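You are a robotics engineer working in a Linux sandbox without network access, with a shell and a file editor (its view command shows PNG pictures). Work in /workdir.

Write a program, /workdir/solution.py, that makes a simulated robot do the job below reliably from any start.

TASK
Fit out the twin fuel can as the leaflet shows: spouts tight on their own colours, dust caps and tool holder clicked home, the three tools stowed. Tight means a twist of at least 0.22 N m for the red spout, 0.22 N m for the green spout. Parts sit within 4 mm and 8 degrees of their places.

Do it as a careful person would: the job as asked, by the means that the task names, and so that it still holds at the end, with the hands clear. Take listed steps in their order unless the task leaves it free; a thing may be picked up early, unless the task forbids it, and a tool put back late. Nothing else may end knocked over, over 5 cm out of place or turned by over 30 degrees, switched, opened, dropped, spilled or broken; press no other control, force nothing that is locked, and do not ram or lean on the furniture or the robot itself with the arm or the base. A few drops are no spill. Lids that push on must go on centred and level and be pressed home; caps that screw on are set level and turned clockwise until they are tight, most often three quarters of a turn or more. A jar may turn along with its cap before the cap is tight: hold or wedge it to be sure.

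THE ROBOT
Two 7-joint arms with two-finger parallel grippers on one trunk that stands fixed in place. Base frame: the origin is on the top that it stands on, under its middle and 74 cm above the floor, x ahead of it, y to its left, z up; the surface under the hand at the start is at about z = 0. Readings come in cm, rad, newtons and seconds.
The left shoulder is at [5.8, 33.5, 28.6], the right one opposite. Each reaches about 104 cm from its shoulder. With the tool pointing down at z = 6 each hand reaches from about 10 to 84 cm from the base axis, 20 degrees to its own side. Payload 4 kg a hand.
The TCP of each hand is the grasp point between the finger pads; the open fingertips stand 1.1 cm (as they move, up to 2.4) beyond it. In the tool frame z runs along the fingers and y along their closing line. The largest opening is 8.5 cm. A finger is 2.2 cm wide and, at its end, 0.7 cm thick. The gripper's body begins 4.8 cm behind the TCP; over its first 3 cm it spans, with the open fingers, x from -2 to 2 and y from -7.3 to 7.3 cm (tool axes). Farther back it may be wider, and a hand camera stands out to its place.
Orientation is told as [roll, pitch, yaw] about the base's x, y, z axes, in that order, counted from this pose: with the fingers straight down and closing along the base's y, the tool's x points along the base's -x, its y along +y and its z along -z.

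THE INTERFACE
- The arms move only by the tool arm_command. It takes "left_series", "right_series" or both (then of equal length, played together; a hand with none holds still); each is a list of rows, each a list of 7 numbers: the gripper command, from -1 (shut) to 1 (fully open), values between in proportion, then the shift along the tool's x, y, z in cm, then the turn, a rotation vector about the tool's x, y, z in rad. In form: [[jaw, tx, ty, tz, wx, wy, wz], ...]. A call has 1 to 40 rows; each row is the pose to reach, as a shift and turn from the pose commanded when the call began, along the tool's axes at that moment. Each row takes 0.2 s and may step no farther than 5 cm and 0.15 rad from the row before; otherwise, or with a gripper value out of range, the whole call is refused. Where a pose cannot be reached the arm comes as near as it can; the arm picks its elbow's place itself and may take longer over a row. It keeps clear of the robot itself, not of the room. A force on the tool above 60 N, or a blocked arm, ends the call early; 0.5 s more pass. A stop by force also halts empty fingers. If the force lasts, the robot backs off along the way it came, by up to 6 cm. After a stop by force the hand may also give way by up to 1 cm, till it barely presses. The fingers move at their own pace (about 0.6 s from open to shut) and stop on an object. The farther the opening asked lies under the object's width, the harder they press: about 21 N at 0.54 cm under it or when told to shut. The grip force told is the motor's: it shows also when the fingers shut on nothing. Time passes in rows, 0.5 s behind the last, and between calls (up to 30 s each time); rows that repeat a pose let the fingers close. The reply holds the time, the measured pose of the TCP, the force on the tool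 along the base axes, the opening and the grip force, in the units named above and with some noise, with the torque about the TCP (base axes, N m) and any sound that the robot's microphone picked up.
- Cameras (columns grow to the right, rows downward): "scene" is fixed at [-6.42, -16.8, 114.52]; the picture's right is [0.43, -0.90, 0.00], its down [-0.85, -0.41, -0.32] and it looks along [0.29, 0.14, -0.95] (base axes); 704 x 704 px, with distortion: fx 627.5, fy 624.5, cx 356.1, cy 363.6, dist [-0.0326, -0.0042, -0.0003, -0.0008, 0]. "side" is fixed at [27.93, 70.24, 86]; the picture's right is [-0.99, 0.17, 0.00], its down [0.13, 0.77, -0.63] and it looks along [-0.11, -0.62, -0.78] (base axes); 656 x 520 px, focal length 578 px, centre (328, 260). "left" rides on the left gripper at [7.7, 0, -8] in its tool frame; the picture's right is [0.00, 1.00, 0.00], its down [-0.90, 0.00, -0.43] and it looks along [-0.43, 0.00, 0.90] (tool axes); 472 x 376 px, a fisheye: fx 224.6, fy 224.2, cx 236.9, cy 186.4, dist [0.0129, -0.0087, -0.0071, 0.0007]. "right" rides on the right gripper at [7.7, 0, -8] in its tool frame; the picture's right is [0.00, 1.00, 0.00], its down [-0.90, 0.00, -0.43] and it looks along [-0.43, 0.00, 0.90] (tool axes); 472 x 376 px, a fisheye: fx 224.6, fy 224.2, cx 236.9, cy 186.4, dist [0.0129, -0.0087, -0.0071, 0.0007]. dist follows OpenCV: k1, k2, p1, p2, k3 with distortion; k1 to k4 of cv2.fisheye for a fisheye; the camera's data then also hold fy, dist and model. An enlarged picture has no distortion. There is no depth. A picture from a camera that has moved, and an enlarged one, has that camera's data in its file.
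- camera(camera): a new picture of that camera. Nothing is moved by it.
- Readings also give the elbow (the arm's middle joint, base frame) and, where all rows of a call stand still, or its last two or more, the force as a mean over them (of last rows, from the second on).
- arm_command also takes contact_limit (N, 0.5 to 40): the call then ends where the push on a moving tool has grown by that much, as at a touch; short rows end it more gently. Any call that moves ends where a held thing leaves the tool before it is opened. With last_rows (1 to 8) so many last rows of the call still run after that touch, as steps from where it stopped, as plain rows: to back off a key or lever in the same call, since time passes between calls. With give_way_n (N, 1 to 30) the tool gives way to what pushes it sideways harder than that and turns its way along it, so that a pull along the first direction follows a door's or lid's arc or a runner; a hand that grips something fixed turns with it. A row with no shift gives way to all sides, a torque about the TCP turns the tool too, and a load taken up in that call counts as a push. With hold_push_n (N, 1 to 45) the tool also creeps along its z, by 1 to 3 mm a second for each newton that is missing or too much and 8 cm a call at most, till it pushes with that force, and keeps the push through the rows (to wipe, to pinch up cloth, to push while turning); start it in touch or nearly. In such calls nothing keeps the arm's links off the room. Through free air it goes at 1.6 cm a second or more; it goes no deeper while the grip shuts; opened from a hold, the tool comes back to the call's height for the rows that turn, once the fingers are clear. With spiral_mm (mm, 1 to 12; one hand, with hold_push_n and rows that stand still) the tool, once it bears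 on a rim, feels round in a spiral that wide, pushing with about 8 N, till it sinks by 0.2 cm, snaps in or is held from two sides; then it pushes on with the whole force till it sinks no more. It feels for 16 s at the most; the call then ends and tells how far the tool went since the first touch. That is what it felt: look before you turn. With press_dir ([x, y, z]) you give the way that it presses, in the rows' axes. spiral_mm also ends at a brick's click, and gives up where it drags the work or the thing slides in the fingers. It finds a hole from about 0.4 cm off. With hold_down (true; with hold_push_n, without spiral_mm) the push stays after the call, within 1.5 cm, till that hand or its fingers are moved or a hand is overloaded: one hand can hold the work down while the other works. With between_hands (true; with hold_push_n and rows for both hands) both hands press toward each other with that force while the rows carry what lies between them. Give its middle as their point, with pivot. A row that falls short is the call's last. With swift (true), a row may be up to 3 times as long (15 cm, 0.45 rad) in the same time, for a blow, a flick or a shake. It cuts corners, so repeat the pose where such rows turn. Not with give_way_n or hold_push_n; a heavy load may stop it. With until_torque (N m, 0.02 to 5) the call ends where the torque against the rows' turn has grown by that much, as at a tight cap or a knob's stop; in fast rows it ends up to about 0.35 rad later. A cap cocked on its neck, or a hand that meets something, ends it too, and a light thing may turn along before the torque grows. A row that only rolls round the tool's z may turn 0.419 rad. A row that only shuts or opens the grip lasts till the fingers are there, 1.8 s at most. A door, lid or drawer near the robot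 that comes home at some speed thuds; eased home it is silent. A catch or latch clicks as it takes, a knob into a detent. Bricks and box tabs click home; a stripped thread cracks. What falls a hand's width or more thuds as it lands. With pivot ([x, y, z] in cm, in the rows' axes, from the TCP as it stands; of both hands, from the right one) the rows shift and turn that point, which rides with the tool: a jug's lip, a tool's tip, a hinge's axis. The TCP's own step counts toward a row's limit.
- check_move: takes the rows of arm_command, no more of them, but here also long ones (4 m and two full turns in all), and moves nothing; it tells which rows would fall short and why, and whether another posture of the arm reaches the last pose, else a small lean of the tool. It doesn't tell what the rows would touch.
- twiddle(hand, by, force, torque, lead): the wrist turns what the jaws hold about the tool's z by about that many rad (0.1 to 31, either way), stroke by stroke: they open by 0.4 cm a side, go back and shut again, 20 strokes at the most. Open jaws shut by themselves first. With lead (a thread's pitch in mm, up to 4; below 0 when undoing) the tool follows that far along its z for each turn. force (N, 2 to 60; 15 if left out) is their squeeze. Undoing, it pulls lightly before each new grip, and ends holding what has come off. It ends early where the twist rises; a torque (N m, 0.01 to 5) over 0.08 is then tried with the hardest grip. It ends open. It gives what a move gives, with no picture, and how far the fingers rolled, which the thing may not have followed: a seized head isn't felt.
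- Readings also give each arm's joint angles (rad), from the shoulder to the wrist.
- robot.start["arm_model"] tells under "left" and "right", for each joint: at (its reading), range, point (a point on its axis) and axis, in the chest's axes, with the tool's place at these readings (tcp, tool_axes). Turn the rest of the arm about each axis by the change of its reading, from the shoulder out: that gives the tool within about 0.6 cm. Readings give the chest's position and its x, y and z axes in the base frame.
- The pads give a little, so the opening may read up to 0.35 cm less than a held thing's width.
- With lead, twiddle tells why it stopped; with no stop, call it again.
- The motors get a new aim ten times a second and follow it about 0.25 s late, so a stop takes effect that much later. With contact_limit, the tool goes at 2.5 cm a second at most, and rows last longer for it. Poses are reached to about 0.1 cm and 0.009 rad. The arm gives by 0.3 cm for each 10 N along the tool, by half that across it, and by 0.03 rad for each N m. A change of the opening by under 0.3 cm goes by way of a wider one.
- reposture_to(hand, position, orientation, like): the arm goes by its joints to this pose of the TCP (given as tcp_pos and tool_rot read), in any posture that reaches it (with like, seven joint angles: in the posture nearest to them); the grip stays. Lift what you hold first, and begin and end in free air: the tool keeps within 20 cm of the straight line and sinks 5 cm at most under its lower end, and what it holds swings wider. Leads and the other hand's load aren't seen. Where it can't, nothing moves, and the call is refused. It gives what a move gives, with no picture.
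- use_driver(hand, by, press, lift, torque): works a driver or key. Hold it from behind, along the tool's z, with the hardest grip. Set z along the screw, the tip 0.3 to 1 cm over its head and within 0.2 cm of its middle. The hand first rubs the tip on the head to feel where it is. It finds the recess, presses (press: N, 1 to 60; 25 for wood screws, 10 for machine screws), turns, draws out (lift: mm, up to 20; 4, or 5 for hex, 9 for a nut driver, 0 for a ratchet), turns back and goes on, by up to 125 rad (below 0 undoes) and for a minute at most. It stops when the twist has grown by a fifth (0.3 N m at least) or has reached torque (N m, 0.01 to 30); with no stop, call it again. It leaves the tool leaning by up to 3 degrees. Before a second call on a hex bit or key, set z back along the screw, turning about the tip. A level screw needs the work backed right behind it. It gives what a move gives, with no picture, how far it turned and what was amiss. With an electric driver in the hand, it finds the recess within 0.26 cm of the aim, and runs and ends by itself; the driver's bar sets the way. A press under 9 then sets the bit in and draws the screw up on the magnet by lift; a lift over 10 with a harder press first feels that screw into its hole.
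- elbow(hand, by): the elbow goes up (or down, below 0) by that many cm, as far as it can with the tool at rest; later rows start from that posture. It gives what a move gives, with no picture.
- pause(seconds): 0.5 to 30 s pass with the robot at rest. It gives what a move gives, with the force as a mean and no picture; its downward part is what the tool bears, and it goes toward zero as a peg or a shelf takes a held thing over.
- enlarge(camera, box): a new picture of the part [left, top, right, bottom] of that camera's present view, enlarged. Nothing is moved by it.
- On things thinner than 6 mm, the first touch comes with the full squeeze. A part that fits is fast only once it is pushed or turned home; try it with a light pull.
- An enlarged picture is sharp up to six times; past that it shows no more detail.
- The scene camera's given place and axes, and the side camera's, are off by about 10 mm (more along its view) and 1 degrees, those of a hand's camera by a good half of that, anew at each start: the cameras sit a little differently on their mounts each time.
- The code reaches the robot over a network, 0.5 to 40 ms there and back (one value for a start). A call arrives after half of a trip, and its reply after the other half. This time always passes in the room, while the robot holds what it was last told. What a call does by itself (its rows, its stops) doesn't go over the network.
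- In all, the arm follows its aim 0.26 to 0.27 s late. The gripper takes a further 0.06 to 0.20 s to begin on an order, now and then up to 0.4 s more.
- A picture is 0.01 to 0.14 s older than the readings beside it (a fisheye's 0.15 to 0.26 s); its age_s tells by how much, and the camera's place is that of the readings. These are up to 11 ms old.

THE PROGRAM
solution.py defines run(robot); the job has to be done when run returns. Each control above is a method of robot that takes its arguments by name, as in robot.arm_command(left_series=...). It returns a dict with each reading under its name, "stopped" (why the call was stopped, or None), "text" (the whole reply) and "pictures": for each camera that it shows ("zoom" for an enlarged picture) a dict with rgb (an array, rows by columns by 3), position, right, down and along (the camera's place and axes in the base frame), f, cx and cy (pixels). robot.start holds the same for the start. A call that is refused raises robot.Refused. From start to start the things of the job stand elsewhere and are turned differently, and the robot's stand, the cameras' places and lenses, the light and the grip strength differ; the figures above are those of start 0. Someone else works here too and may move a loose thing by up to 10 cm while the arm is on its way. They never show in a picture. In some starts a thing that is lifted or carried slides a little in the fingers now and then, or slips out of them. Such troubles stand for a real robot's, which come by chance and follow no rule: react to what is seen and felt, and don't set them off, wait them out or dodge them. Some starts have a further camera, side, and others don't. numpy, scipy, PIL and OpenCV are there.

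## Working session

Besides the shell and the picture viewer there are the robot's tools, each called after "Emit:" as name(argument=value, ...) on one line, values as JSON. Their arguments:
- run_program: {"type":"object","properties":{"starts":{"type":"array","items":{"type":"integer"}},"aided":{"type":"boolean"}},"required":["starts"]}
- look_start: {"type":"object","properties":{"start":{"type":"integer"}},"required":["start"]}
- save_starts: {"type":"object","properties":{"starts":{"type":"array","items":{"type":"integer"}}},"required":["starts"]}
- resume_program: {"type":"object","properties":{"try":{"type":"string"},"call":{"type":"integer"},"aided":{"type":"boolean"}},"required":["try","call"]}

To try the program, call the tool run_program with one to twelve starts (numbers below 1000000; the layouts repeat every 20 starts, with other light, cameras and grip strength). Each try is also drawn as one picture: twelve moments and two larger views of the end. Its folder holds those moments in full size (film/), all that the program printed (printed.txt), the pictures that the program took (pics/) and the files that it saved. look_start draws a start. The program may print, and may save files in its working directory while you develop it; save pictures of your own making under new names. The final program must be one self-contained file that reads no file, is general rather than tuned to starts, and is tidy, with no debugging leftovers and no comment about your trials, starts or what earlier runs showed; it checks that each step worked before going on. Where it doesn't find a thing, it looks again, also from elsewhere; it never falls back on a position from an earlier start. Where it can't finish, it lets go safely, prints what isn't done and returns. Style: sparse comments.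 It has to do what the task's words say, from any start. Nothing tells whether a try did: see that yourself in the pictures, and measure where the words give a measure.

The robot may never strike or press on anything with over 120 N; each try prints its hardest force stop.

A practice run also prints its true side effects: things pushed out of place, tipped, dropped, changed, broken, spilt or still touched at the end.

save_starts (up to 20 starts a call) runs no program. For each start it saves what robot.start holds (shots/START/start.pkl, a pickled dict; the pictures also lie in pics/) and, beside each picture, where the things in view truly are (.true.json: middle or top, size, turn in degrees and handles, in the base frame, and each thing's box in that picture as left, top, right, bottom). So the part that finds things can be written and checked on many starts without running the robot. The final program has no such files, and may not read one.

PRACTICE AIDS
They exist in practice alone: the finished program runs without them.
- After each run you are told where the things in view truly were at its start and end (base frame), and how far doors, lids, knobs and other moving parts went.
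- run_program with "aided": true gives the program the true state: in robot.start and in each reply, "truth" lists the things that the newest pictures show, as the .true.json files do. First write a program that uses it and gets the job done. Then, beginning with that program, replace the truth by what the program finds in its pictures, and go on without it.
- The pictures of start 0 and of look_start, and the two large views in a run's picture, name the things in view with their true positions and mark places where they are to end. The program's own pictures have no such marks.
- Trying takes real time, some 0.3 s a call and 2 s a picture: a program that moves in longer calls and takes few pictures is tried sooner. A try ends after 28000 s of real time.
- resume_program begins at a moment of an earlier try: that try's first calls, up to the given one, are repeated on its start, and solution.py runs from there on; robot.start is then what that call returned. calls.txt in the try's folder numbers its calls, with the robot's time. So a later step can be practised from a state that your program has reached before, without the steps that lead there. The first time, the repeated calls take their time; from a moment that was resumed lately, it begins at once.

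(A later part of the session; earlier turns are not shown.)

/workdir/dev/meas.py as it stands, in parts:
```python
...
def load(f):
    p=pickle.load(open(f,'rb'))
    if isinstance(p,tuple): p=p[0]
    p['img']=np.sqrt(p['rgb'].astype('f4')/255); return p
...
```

```bash
cd /workdir; cat src/20_shapes.py; cat dev/ik.py; cat dev/base.py
```

```text
# ---------------------------------------------------------------- shapes

def circle(radius, z, x=0.0, y=0.0, step=0.22):
    """An edge is a list of rows: a point and the edge's direction there."""
    a = ring_of(max(16, int(2 * np.pi * radius / step)))
    return np.c_[x + radius * np.cos(a), y + radius * np.sin(a), z + 0 * a,
                 -np.sin(a), np.cos(a), 0 * a]


def line(start, end, step=0.22):
    start, along = np.array(start, float), np.subtract(end, start)
    count = max(2, int(norm(along) / step))
    share = (np.arange(count)[:, None] + 0.5) / count
    return np.c_[start + share * along, np.tile(along / norm(along), (count, 1))]


def polyline(corners, step=0.22):
    return np.vstack([line(a, b, step) for a, b in zip(corners, corners[1:])])


def rectangle(x, y, z, step=0.22):
    return polyline([(x[i], y[j], z) for i, j in ((0, 0), (1, 0), (1, 1), (0, 1), (0, 0))], step)


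def flanks(low, high, eye, step=0.22):
    """Outline of a cone about z, given by two (radius, z), as seen from eye."""
    (r0, z0), (r1, z1) = low, high
    cosine = (r0 + (r1 - r0) / (z1 - z0) * (eye[2] - z0)) / max(np.hypot(*eye[:2]), 1e-6)
    if abs(cosine) > 0.9:
        return np.zeros((0, 6))
    sides = np.arctan2(eye[1], eye[0]) + np.array([1, -1]) * np.arccos(cosine)
    return np.vstack([line((r0 * np.cos(a), r0 * np.sin(a), z0),
                           (r1 * np.cos(a), r1 * np.sin(a), z1), step) for a in sides])


class Shape:
    """Solids for keeping clear of a thing, edges for finding it in pictures."""

    def __init__(self, solids, edges=(), cones=(), body=None, round_=False):
        self.solids = np.array(solids)
        self.fixed_edges = np.vstack([np.zeros((0, 6)), *edges])
        self.cones = cones
        self.body = body
        self.round = round_
        reach = self.solids[:, 3:6] + np.outer(self.solids[:, 6], [1, 1, 0])
        self.low = (self.solids[:, :3] - reach).min(0)
        self.high = (self.solids[:, :3] + reach).max(0)
        self.middle = (self.low + self.high) / 2
        self.corners = grid(*zip(self.low, self.high))

    def edges(self, eye):
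        rows = [self.fixed_edges]
        for low, high, *mount in self.cones:
            pose = mount[0] if mount else np.eye(4)
            local = flanks(low, high, carry(inv(pose), eye[None])[0])
            rows.append(np.c_[carry(pose, local[:, :3]), local[:, 3:] @ pose[:3, :3].T])
        return np.vstack(rows)

    def contains(self, points):
        if self.body:
            return self.body(points)
        return solid_distance(self.solids, points) < -0.015

    def balls(self):
        """Balls (x, y, z, radius) that cover the solids."""
        balls = []
        for solid in self.solids:
            half = solid[3:6] + [solid[6], solid[6], 0]
            radius = np.clip(half.min(), 0.6, 1.6)
            inner = np.maximum(half - radius, 0)
            axes = [np.linspace(-h, h, int(np.ceil(1.5 * h / radius)) + 1) for h in inner]
            centres = grid(*axes) + solid[:3]
            centres = centres[solid_distance([solid], centres) < 0.1 - 0.6 * min(radius, half.min())]
            balls.append(np.c_[centres, np.full(len(centres), 1.1 * radius)])
        return np.vstack(balls)


def lathe(profile, circles, solids, bore=0.0, skip=()):
    """A turned part from its outer profile of (radius, z)."""
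    radii, heights = np.array(profile, float).T

    def body(points):
        radius = np.hypot(points[..., 0], points[..., 1])
        outer = np.interp(points[..., 2], heights, radii, left=0, right=0)
        return (radius < outer - 0.015) & (radius > bore + 0.015)

    cones = [(a, b) for a, b in zip(profile, profile[1:]) if b[1] - a[1] > 0.5 and a not in skip]
    return Shape(solids, [circle(*c) for c in circles], cones, body, True)


NECK_X = {"red": -9.2, "green": 9.2}
FLANGE_TOP, NECK_TOP, RAIL_TOP = 16.7, 19.2, 15.2
HOLDER_SEAT = shift(0, -9.6, 8.5)
HOLDER_TOP = 9.8


def can_shape():
    solids = [block((-13.3, 1.7), (-6.7, 6.7), (0, 16), 1.2),
              block((4.7, 13.3), (-6.7, 6.7), (0, 16), 1.2),
              block((-3.3, 4.85), (-6.93, 5), (1, 15.1)),
              block((-4.8, 4.2), (1.1, 3.1), (15, 21.6), 0.9),
              block((-1.5, 1.5), (-7.93, -7.58), (8.5, 14.2)),
              block((-1.0, 1.0), (-7.93, -7.58), (8.5, RAIL_TOP)),
              block((-2.2, 2.2), (-8.6, -6.9), (7.75, 8.5))]
    bodies = [block((-13.1, 1.5), (-6.5, 6.5), (0, 15.8), 1.2),
              block((4.9, 13.1), (-6.5, 6.5), (0, 15.8), 1.2), *solids[2:]]
    edges = [polyline([(-1.5, -7.93, 8.5), (-1.5, -7.93, 14.2), (-1.03, -7.93, RAIL_TOP),
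                       (1.03, -7.93, RAIL_TOP), (1.5, -7.93, 14.2), (1.5, -7.93, 8.5)]),
             line((-1, -7.6, RAIL_TOP), (1, -7.6, RAIL_TOP)),
             line((-3.2, -6.93, 15.1), (4.7, -6.93, 15.1))]
    cones, bores = [], []
    for x in NECK_X.values():
        neck = [post(2.75, (16, FLANGE_TOP), x), post(1.87, (16, NECK_TOP), x)]
        solids += neck
        bodies += neck
        bores.append(post(1.6, (16, NECK_TOP + 1), x))
        edges += [circle(r, z, x) for r, z in
                  ((1.6, NECK_TOP), (1.85, NECK_TOP), (2.75, FLANGE_TOP), (2.75, 16))]
        cones.append(((1.95, 17.4), (1.95, 18.8), shift(x)))

    def body(points):
        return (solid_distance(bodies, points) < -0.015) & (solid_distance(bores, points) > 0.015)

    return Shape(solids, edges, cones, body)


def holder_shape():
    top = HOLDER_TOP
    solids = [block((-6, 6), (-1.59, 1.59), (0, top))]
    edges = [rectangle((-6, 6), (-1.59, 1.59), top), rectangle((-6, 6), (-1.59, 1.59), 0, 0.4),
             rectangle((-2.74, 2.74), (-1.17, 1.17), top),
             circle(0.75, top, -4.5), circle(1.13, top, 4.5)]
    for side in (-1, 1):
        solids.append(block(sorted((side, 2 * side)), (1.5, 2.48), (0, 6.93)))
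        edges += [line((6 * side, y, 0), (6 * side, y, top), 0.3) for y in (-1.59, 1.59)]
        edges += [line((x * side, 2.48, 0), (x * side, 2.48, 6.93), 0.4) for x in (0.97, 2.0)]
        edges.append(polyline([(2 * side, 1.6, 6.93), (2 * side, 2.48, 6.93), (side, 2.48, 6.93)]))
    return Shape(solids, edges)


def wedge_shape():
    heights, halves = (0, 8, 11), (0.14, 1.07, 1.07)
    edges = [polyline([(x, side * y, z) for y, z in zip(halves, heights)])
             for x in (-2.59, 2.59) for side in (-1, 1)]
    edges += [rectangle((-2.59, 2.59), (-y, y), z) for y, z in ((0.14, 0), (1.07, 11))]

    def body(points):
        half = np.interp(points[..., 2], heights, halves, left=0, right=0)
        return (np.abs(points[..., 0]) < 2.57) & (np.abs(points[..., 1]) < half - 0.015)

    return Shape([block((-2.6, 2.6), (-0.6, 0.6), (0, 4)),
                  block((-2.6, 2.6), (-1.1, 1.1), (4, 11))], edges, body=body)


SPANNER_HEAD = 15.05


def spanner_shape():
    across = shift(z=SPANNER_HEAD) @ turn("y", np.pi / 2)
    edges = [polyline([(0.35, 0, 2.1), (0.4, 0, 1.3), (0.3, 0, 0), (-0.3, 0, 0),
                       (-0.4, 0, 1.3), (-0.35, 0, 2.1)], 0.12)]
    for radius, x in ((1.02, -3.4), (1.02, -1.0), (0.87, 0.7), (0.87, 2.45)):
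        rim = circle(radius, x)
        edges.append(np.c_[carry(across, rim[:, :3]), rim[:, 3:] @ across[:3, :3].T])
    cones = [((0.35, 2.1), (0.35, 14.2)), ((1.02, -3.4), (1.02, -1.0), across),
             ((0.87, 0.7), (0.87, 2.45), across)]

    def body(points):
        x, y, z = np.moveaxis(points, -1, 0)
        socket = np.interp(x, (-3.4, -1.0, -0.9, 0.6, 0.7, 2.45),
                           (1.0, 1.0, 0.8, 0.8, 0.85, 0.85), left=0, right=0)
        shaft = (np.hypot(x, y) < 0.33) & (z > 2.1) & (z < SPANNER_HEAD)
        return shaft | (np.hypot(y, z - SPANNER_HEAD) < socket)

    return Shape([post(0.4, (0, 14)), block((-3.4, 2.45), (-1.1, 1.1), (14, 16.1))],
                 edges, cones, body)


def tray_shape(x, y, height, rests):
    """A tray of half sizes x and y; its y runs away from the robot."""
    solids = [block((-x, x), (-y, y), (0, 0.4)), *rests]
    for side in (-1, 1):
        solids.append(block((-x, x), sorted((side * y, side * (y - 0.5))), (0, height)))
        solids.append(block(sorted((side * x, side * (x - 0.5))), (-y, y), (0, height)))
    edges = [line((1.5 - x, side * y, height), (x - 1.5, side * y, height), 0.8) for side in (-1, 1)]
    edges += [line((side * x, 1.5 - y, height), (side * x, y - 1.5, height), 0.8) for side in (-1, 1)]
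    return Shape(solids, edges)


CAN = can_shape()
HOLDER = holder_shape()
WEDGE = wedge_shape()
SPANNER = spanner_shape()
RING = lathe([(2.6, 0), (2.6, 0.6)], [(r, z) for r in (2.08, 2.595) for z in (0.02, 0.58)],
             [post(2.6, (0, 0.6))], bore=2.08)
STRAINER = lathe([(1.25, 0), (1.4, 2.84), (1.9, 2.85), (1.9, 3.57)],
                 [(1.9, 2.85), (1.9, 3.56), (1.337, 3.6)],
                 [post(1.4, (0, 2.85)), post(1.9, (2.85, 3.6))], skip=[(1.25, 0)])
SPOUT = lathe([(2.45, 0), (2.45, 3.05), (1.05, 4.92), (0.95, 8.15), (1.25, 8.16), (1.25, 8.45),
               (0.85, 8.46), (0.85, 9.85), (0.7, 10)],
              [(2.45, 0), (2.44, 3.07), (1.25, 8.16), (1.25, 8.45), (0.85, 9.85), (0.55, 10)],
              [post(2.5, (0, 3.6)), post(1.7, (3.6, 4.6)), post(1.25, (4.6, 10))])
CAP = lathe([(1.25, 0), (1.25, 2), (1.05, 2.2)], [(1.25, 0), (1.25, 2), (1.05, 2.2)],
            [post(1.25, (0, 2.2))])
CRAYON = lathe([(0.79, 0), (0.79, 10.1), (0.5, 10.5)], [(0.79, 0), (0.5, 10.5)],
               [post(0.8, (0, 10.5))])
BLUE_TRAY = tray_shape(10, 14.5, 1.2, [
    block((x - 2.9, x + 2.9), (y - 0.25, y + 0.25), (0, 1.2))
    for x in (-4.2, 4.2) for y in (-10.05, -7.75)])
TOOL_TRAY = tray_shape(12.3, 14.5, 1.6, [
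    block((-8.6, -4.6), (-1.4, -0.8), (0, 1.2)),
    *(block((-1.05, 1.45), (y - 0.35, y + 0.35), (0, 2)) for y in (-10.05, -4.35)),
    *(block((4, 9.2), (y - 0.3, y + 0.3), (0, 1.4)) for y in (-10.15, -4.3))])


class Thing:
    def __init__(self, name, shape, colour=None):
        self.name, self.shape, self.colour = name, shape, colour
        self.pose = None
        self.fitted = False

    def middle(self):
        return carry(self.pose, self.shape.middle[None])[0]


UPPER, FORE, WRIST = 42.08, 31.43, 30.95
def rz(a):
    c, s, o = np.cos(a), np.sin(a), np.zeros_like(a)
    return np.stack([c, -s, o, s, c, o, o, o, o + 1], -1).reshape(np.shape(a) + (3, 3))
def ry(a):
    c, s, o = np.cos(a), np.sin(a), np.zeros_like(a)
    return np.stack([c, o, s, o, o + 1, o, -s, o, c], -1).reshape(np.shape(a) + (3, 3))
def ik(p, R, side, sw):
    S = np.array([6, 33 * side, 28.57]); W0 = p - WRIST * R[:, 2] - S; W = W0
    for _ in range(4):
        d = np.linalg.norm(W); u = W / d; v = np.array([0, 0, 1]) - u * u[2]; v /= np.linalg.norm(v); w = np.cross(u, v)
        q4 = np.arccos((d * d - UPPER**2 - FORE**2) / (2 * UPPER * FORE)); al = np.arctan2(FORE * np.sin(q4), UPPER + FORE * np.cos(q4))
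        e1 = np.cos(al) * u + np.sin(al) * (np.cos(sw) * v + np.sin(sw) * w); e2 = (W - UPPER * e1) / FORE
        t1, q2 = np.arctan2(e1[1], e1[0]), np.arccos(e1[2]); R2 = rz(t1) @ ry(q2); f = R2.T @ e2; t3 = np.arctan2(f[1], f[0])
        R4 = R2 @ rz(t3) @ ry(q4); W = W0 - side * (1.18 * R2[:, 1] - 1.3 * R4[:, 1])
    M = R4.T @ R @ np.diag([-1, -1, 1]); t5 = np.arctan2(M[1, 2], M[0, 2]); q6 = np.arccos(M[2, 2]); t7 = np.arctan2(M[2, 1], -M[2, 0])
    return np.array([-side * t1, q2, side * t3, q4, side * t5, q6, side * t7])
import time
import numpy as np
import cv2
from scipy.spatial.transform import Rotation as Rot

R0 = np.diag([-1.0, 1.0, -1.0])

def rpy(r): return Rot.from_euler('xyz', r).as_matrix() @ R0
def down(yaw, pitch=0.0, roll=0.0): return rpy([roll, pitch, yaw])

class Bot:
    def __init__(s, robot):
        s.r = robot; s.last = robot.start; s.jaw = {'left': 1.0, 'right': 1.0}
    def pose(s, h):
        return np.array(s.last[h + '_tcp_pos'], float), rpy(s.last[h + '_tool_rot'])
    def go(s, h, p, R=None, jaw=None, step=3.0, turn=0.12, **kw):
        p0, Ra = s.pose(h)
        if R is None: R = Ra
        if jaw is not None: s.jaw[h] = jaw
        d = Ra.T @ (np.array(p, float) - p0); w = Rot.from_matrix(Ra.T @ R).as_rotvec()
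        n = int(max(1, np.ceil(np.linalg.norm(d) / step), np.ceil(np.linalg.norm(w) / turn)))
        rows = [[s.jaw[h], *(d * k / n), *(w * k / n)] for k in range(1, n + 1)]
        s.last = s.r.arm_command(**{h + '_series': [[float(x) for x in r] for r in rows]}, **kw)
        if s.last['stopped']: print('stopped', s.last['stopped'])
        return s.last
def save(p, name):
    cv2.imwrite(name + '.png', p['rgb'][..., ::-1])
def project(pic, P):
    P = np.asarray(P, float)
    d = P - pic['position']
    x, y, z = d @ pic['right'], d @ pic['down'], d @ pic['along']
    m = pic.get('model'); fy = pic.get('fy', pic['f'])
    if m == 'fisheye':
        r = np.hypot(x, y) + 1e-12; t = np.arctan2(r, z); k = pic['dist']
        s = t * (1 + k[0] * t**2 + k[1] * t**4 + k[2] * t**6 + k[3] * t**8) / r
        u, v = x * s, y * s
    else:
        u, v = x / z, y / z
        if m == 'radial':
            k1, k2, p1, p2, k3 = pic['dist']; q = u * u + v * v
            s = 1 + k1 * q + k2 * q * q + k3 * q**3
            u, v = u * s + 2 * p1 * u * v + p2 * (q + 2 * u * u), v * s + p1 * (q + 2 * v * v) + 2 * p2 * u * v
    return np.stack([pic['cx'] + pic['f'] * u, pic['cy'] + fy * v], -1)
CAM = np.array([7.7, 0, -8.0]); CAMDIR = np.array([-0.43, 0, 0.903])
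def zoom(robot, cam, pic, P, half):
    P = np.array(P, float)
    d = P - pic['position']; d /= np.linalg.norm(d)
    a = np.cross(pic['down'], d); a /= np.linalg.norm(a); c = np.cross(d, a)
    C = project(pic, [P + half * (i * a + j * c) for i, j in ((1,0),(-1,0),(0,1),(0,-1))])
    box = [*C.min(0), *C.max(0)]
    return robot.enlarge(camera=cam, box=[int(round(x)) for x in box])['pictures']['zoom']
def view(b, h, P, dist, yaw, pitch, half, name, via=None):
    R = down(yaw, pitch)
    p = np.array(P, float) - R @ CAMDIR * dist - R @ CAM
    if via is not None:
        q, _ = b.pose(h); b.go(h, [q[0], q[1], via]); b.go(h, [p[0], p[1], via], R)
    b.go(h, p, R); b.last = b.r.pause(seconds=0.6)
    print(name, np.round(b.pose(h)[0] - p, 2))
    pic = b.r.camera(camera=h)['pictures'][h]
    z = zoom(b.r, h, pic, P, half)
    cv2.imwrite(name + '.png', z['rgb'][::-1, ::-1, ::-1])
    import pickle; pickle.dump(z, open(name + '.pkl', 'wb'))
    return pic
def tip(g): return np.sqrt(32.66 - (g / 2 - 0.6) ** 2) - 3.28
def J(g): return float(np.clip(g / 4.25 - 1, -1, 1))
def rep(tag, r, h):
    ex = [l for l in r['text'].split('\n') if not any(l.startswith(k) for k in ('left_','right_','chest','clock')) and 'joints allow' not in l]
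    print(tag, r[h+'_tcp_pos'], r[h+'_tool_rot'], 'F', r.get(h+'_mean force', r[h+'_contact_force']), 'T', r[h+'_torque'], 'gap', r[h+'_finger_gap'], r[h+'_grasp_force'], ex)
def fine(b, h, p, R):
    for _ in range(3):
        b.go(h, p, R)
        b.last = b.r.pause(seconds=0.5)
        q, Q = b.pose(h)
        if np.linalg.norm(q - p) < 0.025 and np.linalg.norm(Rot.from_matrix(Q.T @ R).as_rotvec()) < 0.003: break
def cmd(b, h, rows, **kw):
    b.last = b.r.arm_command(**{h + '_series': [[float(x) for x in r] for r in rows]}, **kw); return b.last
def grip(b, h, j):
    b.jaw[h] = j; return cmd(b, h, [[j, 0, 0, 0, 0, 0, 0]])
def snap(b, h, name, box=(160, 170, 312, 322)):
    z = b.r.enlarge(camera=h, box=list(box))['pictures']['zoom']; cv2.imwrite(name + '.png', z['rgb'][::-1, ::-1, ::-1])
def pick(b, h, xy, ztip, w, R, hi=34):
    q, _ = b.pose(h); b.go(h, [q[0], q[1], max(q[2], hi)]); b.go(h, [*xy, hi], R, jaw=J(w + 1.6))
    fine(b, h, [*xy, ztip + tip(w) + 1.5], R); fine(b, h, [*xy, ztip + tip(w)], R)
    rep('grip', grip(b, h, -1), h)
    rep('lift', b.go(h, [*xy, hi], R), h)
```

```bash
cd /workdir; cat dev/meas.py; cat dev/mont.py; cat solution.py | tail -50; ls runs/009_start7 runs/009_start7/*/; cat shots/7/pics/000_scene.true.json | head -c 3500
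```

```text
import pickle, numpy as np, cv2
from scipy.spatial.transform import Rotation as Rot
from scipy.optimize import least_squares
from scipy.ndimage import gaussian_filter1d
np.set_printoptions(precision=3, suppress=True, linewidth=170)
def cam(p, d):
    A = np.stack([p['right'], p['down'], p['along']], 1); u,_,vt=np.linalg.svd(A); A=u@vt
    return p['position'] + A @ d[:3], A @ Rot.from_rotvec(d[3:]).as_matrix()
def proj(p, d, P):
    c, A = cam(p, d); X = (P - c) @ A
    return X[..., :2] / X[..., 2:] * p['f'] + [p['cx'], p['cy']]
def ray(p, d, uv):
    c, A = cam(p, d); v = A @ np.array([(uv[0]-p['cx'])/p['f'], (uv[1]-p['cy'])/p['f'], 1]); return c, v/np.linalg.norm(v)
def pose(x,y,z,yaw):
    T=np.eye(4); T[:3,:3]=Rot.from_euler('z',yaw).as_matrix(); T[:3,3]=x,y,z; return T
def circle(r,z,c=(0,0),n=60):
    a=np.arange(n)*2*np.pi/n
    return np.stack([c[0]+r*np.cos(a),c[1]+r*np.sin(a),z+0*a],1), np.stack([-np.sin(a),np.cos(a),0*a],1)
def line(a,b,n=12):
    a,b=np.array(a,float),np.array(b,float); t=(np.arange(n)[:,None]+.5)/n
    return a+(b-a)*t, np.tile((b-a)/np.linalg.norm(b-a),(n,1))
def flank(r0,z0,r1,z1,eye,c=(0,0),n=10):
    e=eye[:2]-c; rho=np.hypot(*e); k=np.clip((r0+(r1-r0)/(z1-z0)*(eye[2]-z0))/rho,-1,1)
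    out=[]
    for s in (1,-1):
        f=np.arctan2(e[1],e[0])+s*np.arccos(k); u=np.array([np.cos(f),np.sin(f)])
        out.append(line([*(c+r0*u),z0],[*(c+r1*u),z1],n))
    P,T=np.vstack([o[0] for o in out]),np.vstack([o[1] for o in out])
    return P,T
def visible(P,eye,solid):
    d=eye-P; d/=np.linalg.norm(d,axis=1)[:,None]
    t=np.concatenate([np.arange(0.12,2,0.06),np.arange(2,14,0.15)])
    return ~solid(P[:,None]+d[:,None]*t[None,:,None]).any(1)
def search(img,uv,nrm,rng,minmag=0.012):
    s=np.arange(-rng-3,rng+3.01,0.5); tn=np.stack([-nrm[:,1],nrm[:,0]],1); prof=0
    for k in (-1.5,0,1.5):
        G=(uv+k*tn)[:,None]+nrm[:,None]*s[None,:,None]
        prof=prof+cv2.remap(img,G[...,0].astype('f4'),G[...,1].astype('f4'),cv2.INTER_LINEAR,borderMode=cv2.BORDER_REPLICATE)/3
    g=np.linalg.norm(gaussian_filter1d(prof,1.6,axis=1,order=1),axis=2)*2
    pk=(g[:,1:-1]>g[:,:-2])&(g[:,1:-1]>=g[:,2:])&(abs(s[1:-1])<=rng)
    sc=np.where(pk,np.sqrt(g[:,1:-1])*np.exp(-0.5*(s[1:-1]/(0.7*rng))**2),0); i=sc.argmax(1)+1; j=np.arange(len(uv))
    a,b,c=g[j,i-1],g[j,i],g[j,i+1]
    off=s[i]+0.25*(a-c)/(a-2*b+c-1e-9)
    h,w=img.shape[:2]
    return off,(b>minmag)&(sc.max(1)>0)&(uv[:,0]>3)&(uv[:,1]>3)&(uv[:,0]<w-4)&(uv[:,1]<h-4)
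def load(f):
    p=pickle.load(open(f,'rb'))
    if isinstance(p,tuple): p=p[0]
    p['img']=np.sqrt(p['rgb'].astype('f4')/255); return p
def solve(X,sig,obs,ranges,hand=lambda p:'L',out='/tmp/v.png',cols=4,sc=1.0):
    """obs: list of (pic, posefn(X), edgesfn(X,eye), solidfn(X))"""
    keys=[k for k in X if sig.get(k,0)>0]; X0=dict(X)
    def D(X,p): return np.array([X[hand(p)+str(i)] for i in range(6)])
    def pts(X,o,eye=None):
        p,pf,ef,sf=o; T=pf(X)
        if eye is None: eye=(cam(p,D(X,p))[0]-T[:3,3])@T[:3,:3]
        E=ef(X,eye); P=np.vstack([e[0] for e in E]); Tn=np.vstack([e[1] for e in E])
        return P,Tn,T,eye
    for rng in ranges:
        M=[]
        for o in obs:
            p=o[0]; P,Tn,T,eye=pts(X,o); v=visible(P,eye,o[3](X))
            uv=proj(p,D(X,p),P@T[:3,:3].T+T[:3,3]); u2=proj(p,D(X,p),(P+.01*Tn)@T[:3,:3].T+T[:3,3])-uv
            n=np.stack([-u2[:,1],u2[:,0]],1)/np.linalg.norm(u2,axis=1)[:,None]
            off,ok=search(p['img'],uv,n,rng); ok&=v
            M.append((ok,(uv+off[:,None]*n)[ok],n[ok],eye,uv[v]))
        def res(x):
            Y={**X,**dict(zip(keys,x))}; R=[]
            for o,(ok,q,n,eye,_) in zip(obs,M):
                P,Tn,T,_=pts(Y,o,eye); uv=proj(o[0],D(Y,o[0]),P[ok]@T[:3,:3].T+T[:3,3])
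                r=((uv-q)*n).sum(1); c=max(rng/4,0.7); R.append(np.sign(r)*c*np.sqrt(np.log1p((r/c)**2))/2)
            R.append([(Y[k]-X0[k])/sig[k] for k in keys]); return np.concatenate(R)
        r=least_squares(res,[X[k] for k in keys],x_scale=[sig[k] for k in keys],max_nfev=8); X={**X,**dict(zip(keys,r.x))}
    ims=[]
    for o in obs:
        p=o[0]; P,Tn,T,eye=pts(X,o); v=visible(P,eye,o[3](X)); uv=proj(p,D(X,p),P@T[:3,:3].T+T[:3,3])[v]
        im=cv2.resize(p['rgb'],None,fx=sc,fy=sc,interpolation=cv2.INTER_CUBIC)
        for u in uv: cv2.circle(im,tuple(int(round(((x+.5)*sc-.5)*16)) for x in u),16,(255,255,0),-1,cv2.LINE_AA,4)
        ims.append(im[::-1,::-1,::-1])
    while len(ims)%cols: ims.append(0*ims[0])
    cv2.imwrite(out,np.vstack([np.hstack(ims[i:i+cols]) for i in range(0,len(ims),cols)]))
    print('rms',np.sqrt(np.mean(r.fun**2))*2)
    return X
def lathe_solid(zs,rs,rin=0,c=(0,0)):
    def f(P):
        r=np.hypot(P[...,0]-c[0],P[...,1]-c[1]); return (r<np.interp(P[...,2],zs,rs,left=0,right=0)-0.01)&(r>rin+0.01)
    return f
import sys
from PIL import Image
out=sys.argv[1]; cols=int(sys.argv[2]); sc=float(sys.argv[3]); fs=sys.argv[4:]
ims=[Image.open(f).convert('RGB') for f in fs]
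ims=[i.resize((int(i.width*sc),int(i.height*sc)),Image.LANCZOS) for i in ims]
w=max(i.width for i in ims); h=max(i.height for i in ims)
M=Image.new('RGB',(cols*w,((len(ims)+cols-1)//cols)*h))
for k,i in enumerate(ims): M.paste(i,((k%cols)*w,(k//cols)*h))
M.save(out)
def grip(b, h, j):
    b.jaw[h] = j; return cmd(b, h, [[j, 0, 0, 0, 0, 0, 0]])
def snap(b, h, name, box=(160, 170, 312, 322)):
    z = b.r.enlarge(camera=h, box=list(box))['pictures']['zoom']; cv2.imwrite(name + '.png', z['rgb'][::-1, ::-1, ::-1])
def pick(b, h, xy, ztip, w, R, hi=34):
    q, _ = b.pose(h); b.go(h, [q[0], q[1], max(q[2], hi)]); b.go(h, [*xy, hi], R, jaw=J(w + 1.6))
    fine(b, h, [*xy, ztip + tip(w) + 1.5], R); fine(b, h, [*xy, ztip + tip(w)], R)
    rep('grip', grip(b, h, -1), h)
    rep('lift', b.go(h, [*xy, hi], R), h)
UPPER, FORE, WRIST = 42.08, 31.43, 30.95
def rz(a):
    c, s, o = np.cos(a), np.sin(a), np.zeros_like(a)
    return np.stack([c, -s, o, s, c, o, o, o, o + 1], -1).reshape(np.shape(a) + (3, 3))
def ry(a):
    c, s, o = np.cos(a), np.sin(a), np.zeros_like(a)
    return np.stack([c, o, s, o, o + 1, o, -s, o, c], -1).reshape(np.shape(a) + (3, 3))
def ik(p, R, side, sw):
    S = np.array([6, 33 * side, 28.57]); W0 = p - WRIST * R[:, 2] - S; W = W0
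    for _ in range(4):
        d = np.linalg.norm(W); u = W / d; v = np.array([0, 0, 1]) - u * u[2]; v /= np.linalg.norm(v); w = np.cross(u, v)
        q4 = np.arccos((d * d - UPPER**2 - FORE**2) / (2 * UPPER * FORE)); al = np.arctan2(FORE * np.sin(q4), UPPER + FORE * np.cos(q4))
        e1 = np.cos(al) * u + np.sin(al) * (np.cos(sw) * v + np.sin(sw) * w); e2 = (W - UPPER * e1) / FORE
        t1, q2 = np.arctan2(e1[1], e1[0]), np.arccos(e1[2]); R2 = rz(t1) @ ry(q2); f = R2.T @ e2; t3 = np.arctan2(f[1], f[0])
        R4 = R2 @ rz(t3) @ ry(q4); W = W0 - side * (1.18 * R2[:, 1] - 1.3 * R4[:, 1])
    M = R4.T @ R @ np.diag([-1, -1, 1]); t5 = np.arctan2(M[1, 2], M[0, 2]); q6 = np.arccos(M[2, 2]); t7 = np.arctan2(M[2, 1], -M[2, 0])
    return np.array([-side * t1, q2, side * t3, q4, side * t5, q6, side * t7])
def run(robot):
    b = Bot(robot); h = 'left'
    def show(tag, p=None, R=None):
        r = b.last; q, Q = b.pose(h)
        print(tag, r['clock'], (q - p).round(2), Rot.from_matrix(Q @ R.T).as_rotvec().round(3), r[h + '_joint angles'], r['stopped'] or '')
    b.go('right', [35, -35, 36])
    for p, e, sw in (([35, 20, 35], [0, 0, 1.0], 0.0), ([45, 5, 35], [0, 0, 3.0], 0.3), ([25, 30, 30], [0, 0.4, 0], -0.3), ([40, 25, 30], [0, 0, -1.2], -0.3)):
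        p = np.array(p, float); R = rpy(e); q = ik(p, R, 1, sw); print('like', q.round(3))
        try:
            b.last = robot.reposture_to(hand=h, position=p.tolist(), orientation=e, like=q.tolist())
        except robot.Refused as x: print(x); continue
        print([l for l in b.last['text'].split('\n') if not any(l.startswith(k) for k in ('left_','right_','chest','clock'))])
        show('rep', p, R)
        b.last = robot.pause(seconds=1); show('pause', p, R)
        cmd(b, h, [[1, 0, 0, 0, 0, 0, 0]]); show('zero', p, R)
        b.go(h, p, R); show('corr', p, R)
        b.go(h, p, R); show('corr', p, R)
        b.last = robot.pause(seconds=1); show('pause', p, R)
        p[2] -= 3
        b.go(h, p, R, step=0.4); show('down', p, R)
        b.go(h, p, R); show('corr', p, R)
        p[2] -= 3
        b.go(h, p, R, step=0.2, contact_limit=5); show('down', p, R)
        b.last = robot.pause(seconds=1); show('pause', p, R)
runs/009_start7:
calls.txt
film
film.png
pics
printed.txt
solution.py

runs/009_start7/film/:
00_0s.png
01_6s.png
02_11s.png
03_26s.png
04_32s.png
05_38s.png
06_49s.png
07_55s.png
08_61s.png
09_84s.png
10_90s.png
11_92s.png

runs/009_start7/pics/:
000_left.json
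000_left.png
000_right.json
000_right.png
000_scene.json
000_scene.png
000_side.json
000_side.png
{"time_s": 0.0, "things": [{"name": "twin fuel can", "centre": [50.9, 4.4, 10.8], "size": [26.6, 15.4, 21.6], "yaw": -90.0, "tilt": 0, "foot_top_z": [0.0, 21.6], "box": [201, 179, 382, 300]}, {"name": "sealing ring", "centre": [19.7, 36.8, 1.5], "size": [5.2, 5.2, 0.6], "yaw": -85.0, "tilt": 0, "foot_top_z": [1.2, 1.8], "box": [60, 432, 95, 466]}, {"name": "neck strainer", "centre": [36.0, 40.1, 2.2], "size": [3.8, 3.8, 3.6], "yaw": -166.0, "tilt": 0, "foot_top_z": [0.4, 4.0], "box": [51, 331, 78, 357]}, {"name": "sealing ring", "centre": [20.4, 28.4, 1.5], "size": [5.2, 5.2, 0.6], "yaw": -85.0, "tilt": 0, "foot_top_z": [1.2, 1.8], "box": [116, 428, 151, 461]}, {"name": "neck strainer", "centre": [50.2, 26.9, 1.8], "size": [3.8, 3.8, 3.6], "yaw": -19.0, "tilt": 0, "foot_top_z": [0.0, 3.6], "box": [146, 252, 170, 278]}, {"name": "pocket wedge", "centre": [24.7, -31.1, 2.0], "size": [5.2, 2.2, 11.0], "yaw": -90.0, "tilt": 84, "foot_top_z": [0.3, 3.7], "box": [501, 386, 543, 454]}, {"name": "timber crayon", "centre": [24.4, -24.7, 2.0], "size": [1.6, 1.6, 10.5], "yaw": -90.0, "tilt": 90, "foot_top_z": [1.0, 2.9], "box": [473, 387, 487, 454]}, {"name": "black plug spanner", "centre": [27.5, -17.4, 1.5], "size": [5.8, 2.2, 16.1], "yaw": -90.0, "tilt": 90, "foot_top_z": [0.2, 2.8], "box": [415, 353, 454, 452]}, {"name": "red spout", "centre": [49.1, 35.7, 5.0], "size": [5.0, 5.0, 10.0], "yaw": 24.0, "tilt": 0, "foot_top_z": [0.0, 10.0], "box": [84, 245, 123, 290]}, {"name": "red dust cap", "centre": [33.7, 0.9, 1.1], "size": [2.5, 2.5, 2.2], "yaw": -88.0, "tilt": 0, "foot_top_z": [0.0, 2.2], "box": [308, 355, 325, 374]}, {"name": "green spout", "centre": [24.6, 0.2, 5.0], "size":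 [5.0, 5.0, 10.0], "yaw": 146.0, "tilt": 0, "foot_top_z": [0.0, 10.0], "box": [303, 399, 336, 436]}, {"name": "green dust cap", "centre": [13.2, 14.6, 1.1], "size": [2.5, 2.5, 2.2], "yaw": 110.0, "tilt": 0, "foot_top_z": [0.0, 2.2], "box": [213, 483, 232, 502]}, {"name": "tool holder", "centre": [41.6, -25.9, 5.3], "size": [12.0, 4.1, 9.8], "yaw": -90.0, "tilt": 0, "foot_top_z": [0.4, 10.2], "box": [444, 290, 532, 333]}, {"name": "blue fittings tray", "centre": [28.9, 33.3, 0.6], "size": [20.0, 29.0, 1.2], "yaw": -85.0, "tilt": 0, "foot_top_z": [0.0, 1.2], "box": [39, 303, 174, 488]}, {"name": "beige tool tray", "centre": [31.6, -24.5, 0.8], "size": [24.6, 29.0, 1.6], "yaw": -90.0, "tilt": 0, "foot_top_z": [0.0, 1.6], "box": [396, 294, 559, 469]}, {"name": "fuel can leaflet", "centre": [57.4, -32.1, 13.3], "size": [42.0, 19.3, 26.5], "yaw": -90.0, "tilt": 0, "foot_top_z": [0.0, 26.5], "box": [387, 111, 648, 289]}]}
```

View /workdir/start0/pics/000_scene.png

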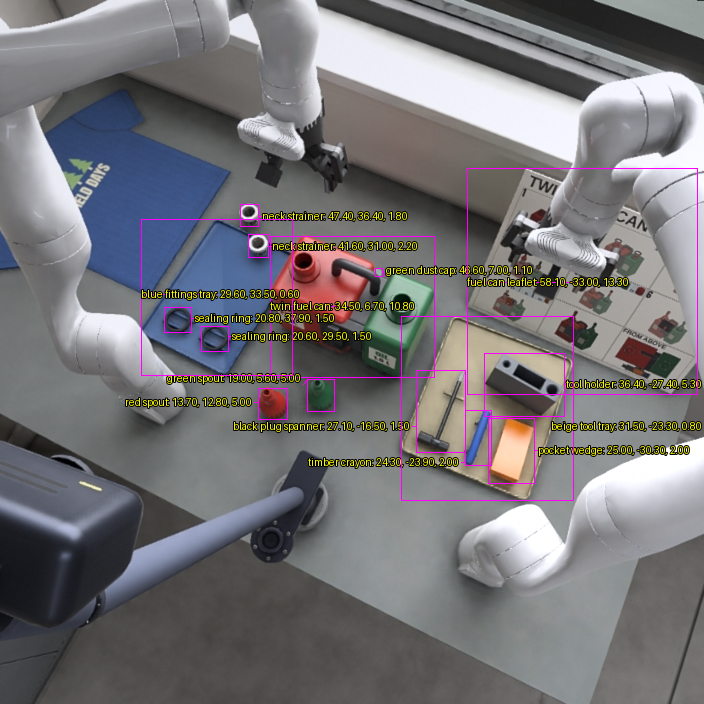

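```bash
cd /workdir; cat > dev/truth.py <<'EOF'
import json, glob, pickle, numpy as np
def things(s):
    out = {}
    for f in sorted(glob.glob(f'/workdir/shots/{s}/pics/*.true.json')):
        for t in json.load(open(f))['things']:
            out[(t['name'], tuple(t['centre']))] = t
    return list(out.values())
if __name__ == '__main__':
    ab = {'twin fuel can':'can','sealing ring':'ring','neck strainer':'str','pocket wedge':'wed','timber crayon':'cray','black plug spanner':'span','red spout':'Rs','green spout':'Gs','red dust cap':'Rc','green dust cap':'Gc','tool holder':'hold','blue fittings tray':'BT','beige tool tray':'TT','fuel can leaflet':'leaf'}
    for s in range(20):
        T = sorted(things(s), key=lambda t: list(ab).index(t['name']) if t['name'] in ab else 99)
        print(s, ' '.join(f"{ab.get(t['name'],t['name'])}({t['centre'][0]:.0f},{t['centre'][1]:.0f}" + (f";{t['yaw']:.0f}" if ab.get(t['name']) in ('can','hold','BT','TT','wed','cray','span','leaf') else '') + ')' for t in T))
EOF
python3 dev/truth.py; cat runs/009_start7/calls.txt | head -20; python3 - <<'EOF'
import pickle
s=pickle.load(open('/workdir/shots/7/start.pkl','rb'))
print({k:(v if k not in('pictures','text','arm_model') else '...') for k,v in s.items()})
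for k,p in s['pictures'].items(): print(k,{a:(b if a!='rgb' else b.shape) for a,b in p.items()})
EOF
```

```text
0 can(34,7;-89) ring(21,38) ring(21,30) str(47,36) str(42,31) wed(25,-30;-87) cray(24,-24;-87) span(27,-16;-87) Rs(14,13) Gs(19,6) Rc(46,-4) Gc(47,7) hold(36,-27;-96) BT(30,34;-91) TT(32,-23;-87) leaf(58,-33;-90)
1 can(33,1;30) ring(28,32) ring(28,23) str(45,20) str(17,34) wed(30,-36;-90) cray(29,-30;-90) span(32,-22;-90) Rs(58,8) Gs(55,37) Rc(48,35) Gc(62,22) hold(47,-31;-90) BT(37,28;-90) TT(37,-30;-90) leaf(63,-38;-90)
2 can(46,3;175) ring(28,32) ring(28,23) str(56,35) str(18,28) wed(30,-34;-92) cray(29,-28;-92) span(33,-21;-92) Rs(46,29) Gs(22,11) Rc(51,16) Gc(53,26) hold(47,-30;-92) BT(37,28;-90) TT(37,-28;-92)
3 can(34,0;115) ring(18,32) ring(18,23) str(18,6) str(17,-12) wed(20,-37;-88) cray(20,-30;-88) span(22,-23;-88) Rs(26,35) Gs(15,12) Rc(35,39) Gc(26,24) hold(38,-28;-107) BT(27,28;-90) leaf(53,-38;-90)
4 can(25,-1;97) ring(18,32) ring(18,23) str(26,25) str(43,14) wed(20,-37;-91) cray(20,-30;-91) span(23,-23;-91) Rs(52,24) Gs(9,11) Rc(38,33) Gc(44,-8) hold(32,-36;87) BT(27,28;-90) TT(27,-30;-91) leaf(53,-36;-91)
5 can(24,11;33) ring(28,42) ring(28,33) str(57,41) str(34,38) wed(30,-26;-90) cray(29,-20;-90) span(33,-12;-90) Rs(43,42) Gs(65,36) Rc(22,32) Gc(56,13) hold(45,-25;-116) BT(37,38;-90) TT(37,-20;-90)
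6 can(49,-10;-15) ring(23,27) ring(23,18) str(7,23) str(29,6) wed(25,-41;-89) cray(24,-35;-89) span(28,-28;-89) Rs(49,21) Gs(17,6) Rc(50,29) Gc(48,6) hold(38,-38;-179) BT(32,22;-90) TT(32,-34;-89) leaf(58,-43;-90)
7 can(51,4;-90) ring(20,37) ring(20,28) str(36,40) str(50,27) wed(25,-31;-90) cray(24,-25;-90) span(28,-17;-90) Rs(49,36) Gs(25,0) Rc(34,1) Gc(13,15) hold(42,-26;-90) BT(29,33;-85) TT(32,-24;-90) leaf(57,-32;-90)
8 can(46,9;137) ring(28,42) ring(28,33) str(35,30) str(20,25) wed(30,-26;-90) cray(29,-20;-90) span(33,-12;-90) Rs(15,39) Gs(48,37) Rc(26,19) Gc(55,32) hold(47,-21;-90) BT(37,38;-90) TT(37,-20;-90) leaf(63,-28;-90)
9 can(25,0;20) ring(28,32) ring(28,23) str(24,16) str(15,40) wed(30,-35;-91) cray(29,-28;-91) span(33,-21;-91) Rs(55,36) Gs(55,11) Rc(55,21) Gc(52,26) hold(43,-32;-1) BT(37,28;-90) TT(37,-28;-91) leaf(63,-38;-90)
10 can(17,-0;-85) ring(28,32) ring(28,23) str(20,20) str(20,39) wed(30,-36;-90) cray(29,-30;-90) span(33,-22;-90) Rs(58,10) Gs(40,-1) Rc(45,25) Gc(36,21) hold(47,-31;-90) BT(37,28;-90) TT(37,-30;-90)
11 can(26,-5;-88) ring(18,27) ring(18,18) str(10,7) str(29,27) wed(20,-42;-90) cray(19,-36;-90) span(22,-29;-90) Rs(37,20) Gs(40,0) Rc(13,-2) Gc(45,8) hold(46,-12;-69) TT(27,-36;-90) leaf(53,-43;-90)
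12 can(53,6;87) ring(23,37) ring(23,28) str(43,37) str(37,4) wed(25,-31;-90) cray(24,-25;-90) span(28,-17;-90) Rs(15,9) Gs(25,16) Rc(50,23) Gc(44,45) hold(14,-16;100) BT(32,32;-90) TT(32,-24;-90) leaf(58,-33;-90)
13 can(30,4;88) ring(28,37) ring(28,28) str(46,26) str(53,15) wed(30,-31;-90) cray(29,-25;-90) span(33,-17;-90) Rs(55,33) Gs(16,36) Rc(45,12) Gc(32,21) hold(42,-30;-102) BT(37,32;-90) TT(37,-24;-90) leaf(63,-33;-90)
14 can(40,-3;4) ring(23,27) ring(23,18) str(16,35) str(39,18) wed(25,-41;-90) cray(24,-35;-90) span(28,-27;-90) Rs(52,17) Gs(50,26) Rc(4,23) Gc(22,8) hold(42,-36;-90) BT(32,22;-90) TT(32,-34;-90) leaf(58,-43;-90)
15 can(30,5;-89) ring(18,37) ring(18,28) str(10,24) str(30,39) wed(20,-31;-90) cray(19,-25;-90) span(22,-17;-90) Rs(43,18) Gs(14,17) Rc(29,44) Gc(45,40) hold(33,-31;144) BT(27,32;-90) leaf(53,-34;-89)
16 can(32,4;-85) ring(20,38) ring(20,30) str(57,13) str(18,10) wed(25,-31;-90) cray(24,-25;-90) span(28,-17;-90) Rs(17,18) Gs(50,36) Rc(44,12) Gc(50,12) hold(41,-28;-69) BT(29,34;-92) TT(32,-24;-90) leaf(58,-33;-90)
17 can(37,12;-87) ring(28,42) ring(28,33) str(18,36) str(54,39) wed(29,-27;-90) cray(29,-21;-90) span(32,-14;-90) Rs(41,44) Gs(54,7) Rc(24,20) Gc(37,36) hold(45,-26;104) BT(37,38;-90) TT(36,-21;-90) leaf(63,-28;-90)
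18 can(20,1;-84) ring(28,32) ring(28,23) str(20,28) str(50,1) wed(30,-35;-88) cray(30,-29;-88) span(32,-22;-88) Rs(62,27) Gs(53,13) Rc(43,10) Gc(35,20) hold(39,-4;-4) BT(37,28;-90) TT(37,-29;-88)
19 can(40,-4;-79) ring(27,27) ring(26,19) str(39,27) str(39,20) wed(30,-42;-88) cray(30,-35;-88) span(32,-28;-88) Rs(56,-7) Gs(47,20) Rc(55,13) Gc(62,21) hold(44,-39;-68) BT(36,23;-91) TT(37,-35;-88)
1 3.0 s arm_command
2 6.1 s reposture_to
3 7.6 s pause
4 8.4 s arm_command
5 9.2 s arm_command
6 9.9 s arm_command
7 11.4 s pause
8 13.6 s arm_command
9 14.4 s arm_command
10 18.1 s arm_command
11 19.7 s pause
12 26.2 s reposture_to
13 27.8 s pause
14 28.5 s arm_command
15 29.3 s arm_command
16 30.0 s arm_command
17 31.6 s pause
18 33.7 s arm_command
19 34.5 s arm_command
20 38.2 s arm_command
{'stopped': None, 'text': '...', 'clock': 0.0, 'left_tcp_pos': [43.12, 16.0, 32.2], 'left_tool_rot': [0.0, 0.0, 0.0], 'left_contact_force': [0.1, -0.2, 0.2], 'left_torque': [-0.01, 0.0, 0.01], 'left_finger_gap': 8.5, 'left_grasp_force': 0.2, 'left_joint angles': [-0.038, 0.3, -0.632, 1.515, 0.18, 1.384, 2.536], 'left_elbow': [18.45, 33.99, 68.79], 'right_tcp_pos': [34.06, -15.99, 41.46], 'right_tool_rot': [0.0, 0.0, 0.0], 'right_contact_force': [-0.5, 0.3, 0.0], 'right_torque': [0.02, 0.0, 0.0], 'right_finger_gap': 8.52, 'right_grasp_force': 0.1, 'right_joint angles': [0.234, 0.045, -0.325, 1.471, 0.014, 1.627, 2.585], 'right_elbow': [7.67, -33.19, 70.93], 'chest position': [-0.01, -0.01, 28.57], 'chest axes': [[1.0, 0.0, 0.0], [0.0, 1.0, 0.0], [0.0, 0.0, 1.0]], 'pictures': '...', 'arm_model': '...'}
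scene {'position': array([ -3.3 ,  -1.29, 113.27]), 'right': array([-4.e-04, -1.e+00,  0.e+00]), 'down': array([-9.477e-01,  4.000e-04, -3.193e-01]), 'along': array([ 3.193e-01, -1.000e-04, -9.477e-01]), 'f': 732.0, 'cx': 356.1, 'cy': 363.6, 'fy': 728.5, 'dist': array([-0.0326, -0.0042, -0.0003, -0.0008,  0.    ]), 'model': 'radial', 'age_s': 0.025, 'rgb': (704, 704, 3)}
right {'position': array([ 26.39, -15.96,  49.47]), 'right': array([1.6e-03, 1.0e+00, 1.0e-04]), 'down': array([ 0.9025, -0.0015,  0.4306]), 'along': array([ 4.306e-01, -6.000e-04, -9.025e-01]), 'f': 224.6, 'cx': 236.9, 'cy': 186.4, 'fy': 224.2, 'dist': array([ 0.0129, -0.0087, -0.0071,  0.0007]), 'model': 'fisheye', 'age_s': 0.195, 'rgb': (376, 472, 3)}
left {'position': array([35.51, 15.98, 40.25]), 'right': array([ 1.4e-03,  1.0e+00, -1.0e-04]), 'down': array([ 0.9026, -0.0013,  0.4304]), 'along': array([ 4.304e-01, -6.000e-04, -9.026e-01]), 'f': 224.6, 'cx': 236.9, 'cy': 186.4, 'fy': 224.2, 'dist': array([ 0.0129, -0.0087, -0.0071,  0.0007]), 'model': 'fisheye', 'age_s': 0.244, 'rgb': (376, 472, 3)}
side {'position': array([ -23.56, -126.39,  128.24]), 'right': array([ 0.8922, -0.4516,  0.    ]), 'down': array([-0.2898, -0.5726, -0.7669]), 'along': array([ 0.3463,  0.6842, -0.6418]), 'f': 714.3, 'cx': 328.0, 'cy': 260.0, 'age_s': 0.025, 'rgb': (520, 656, 3)}
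```

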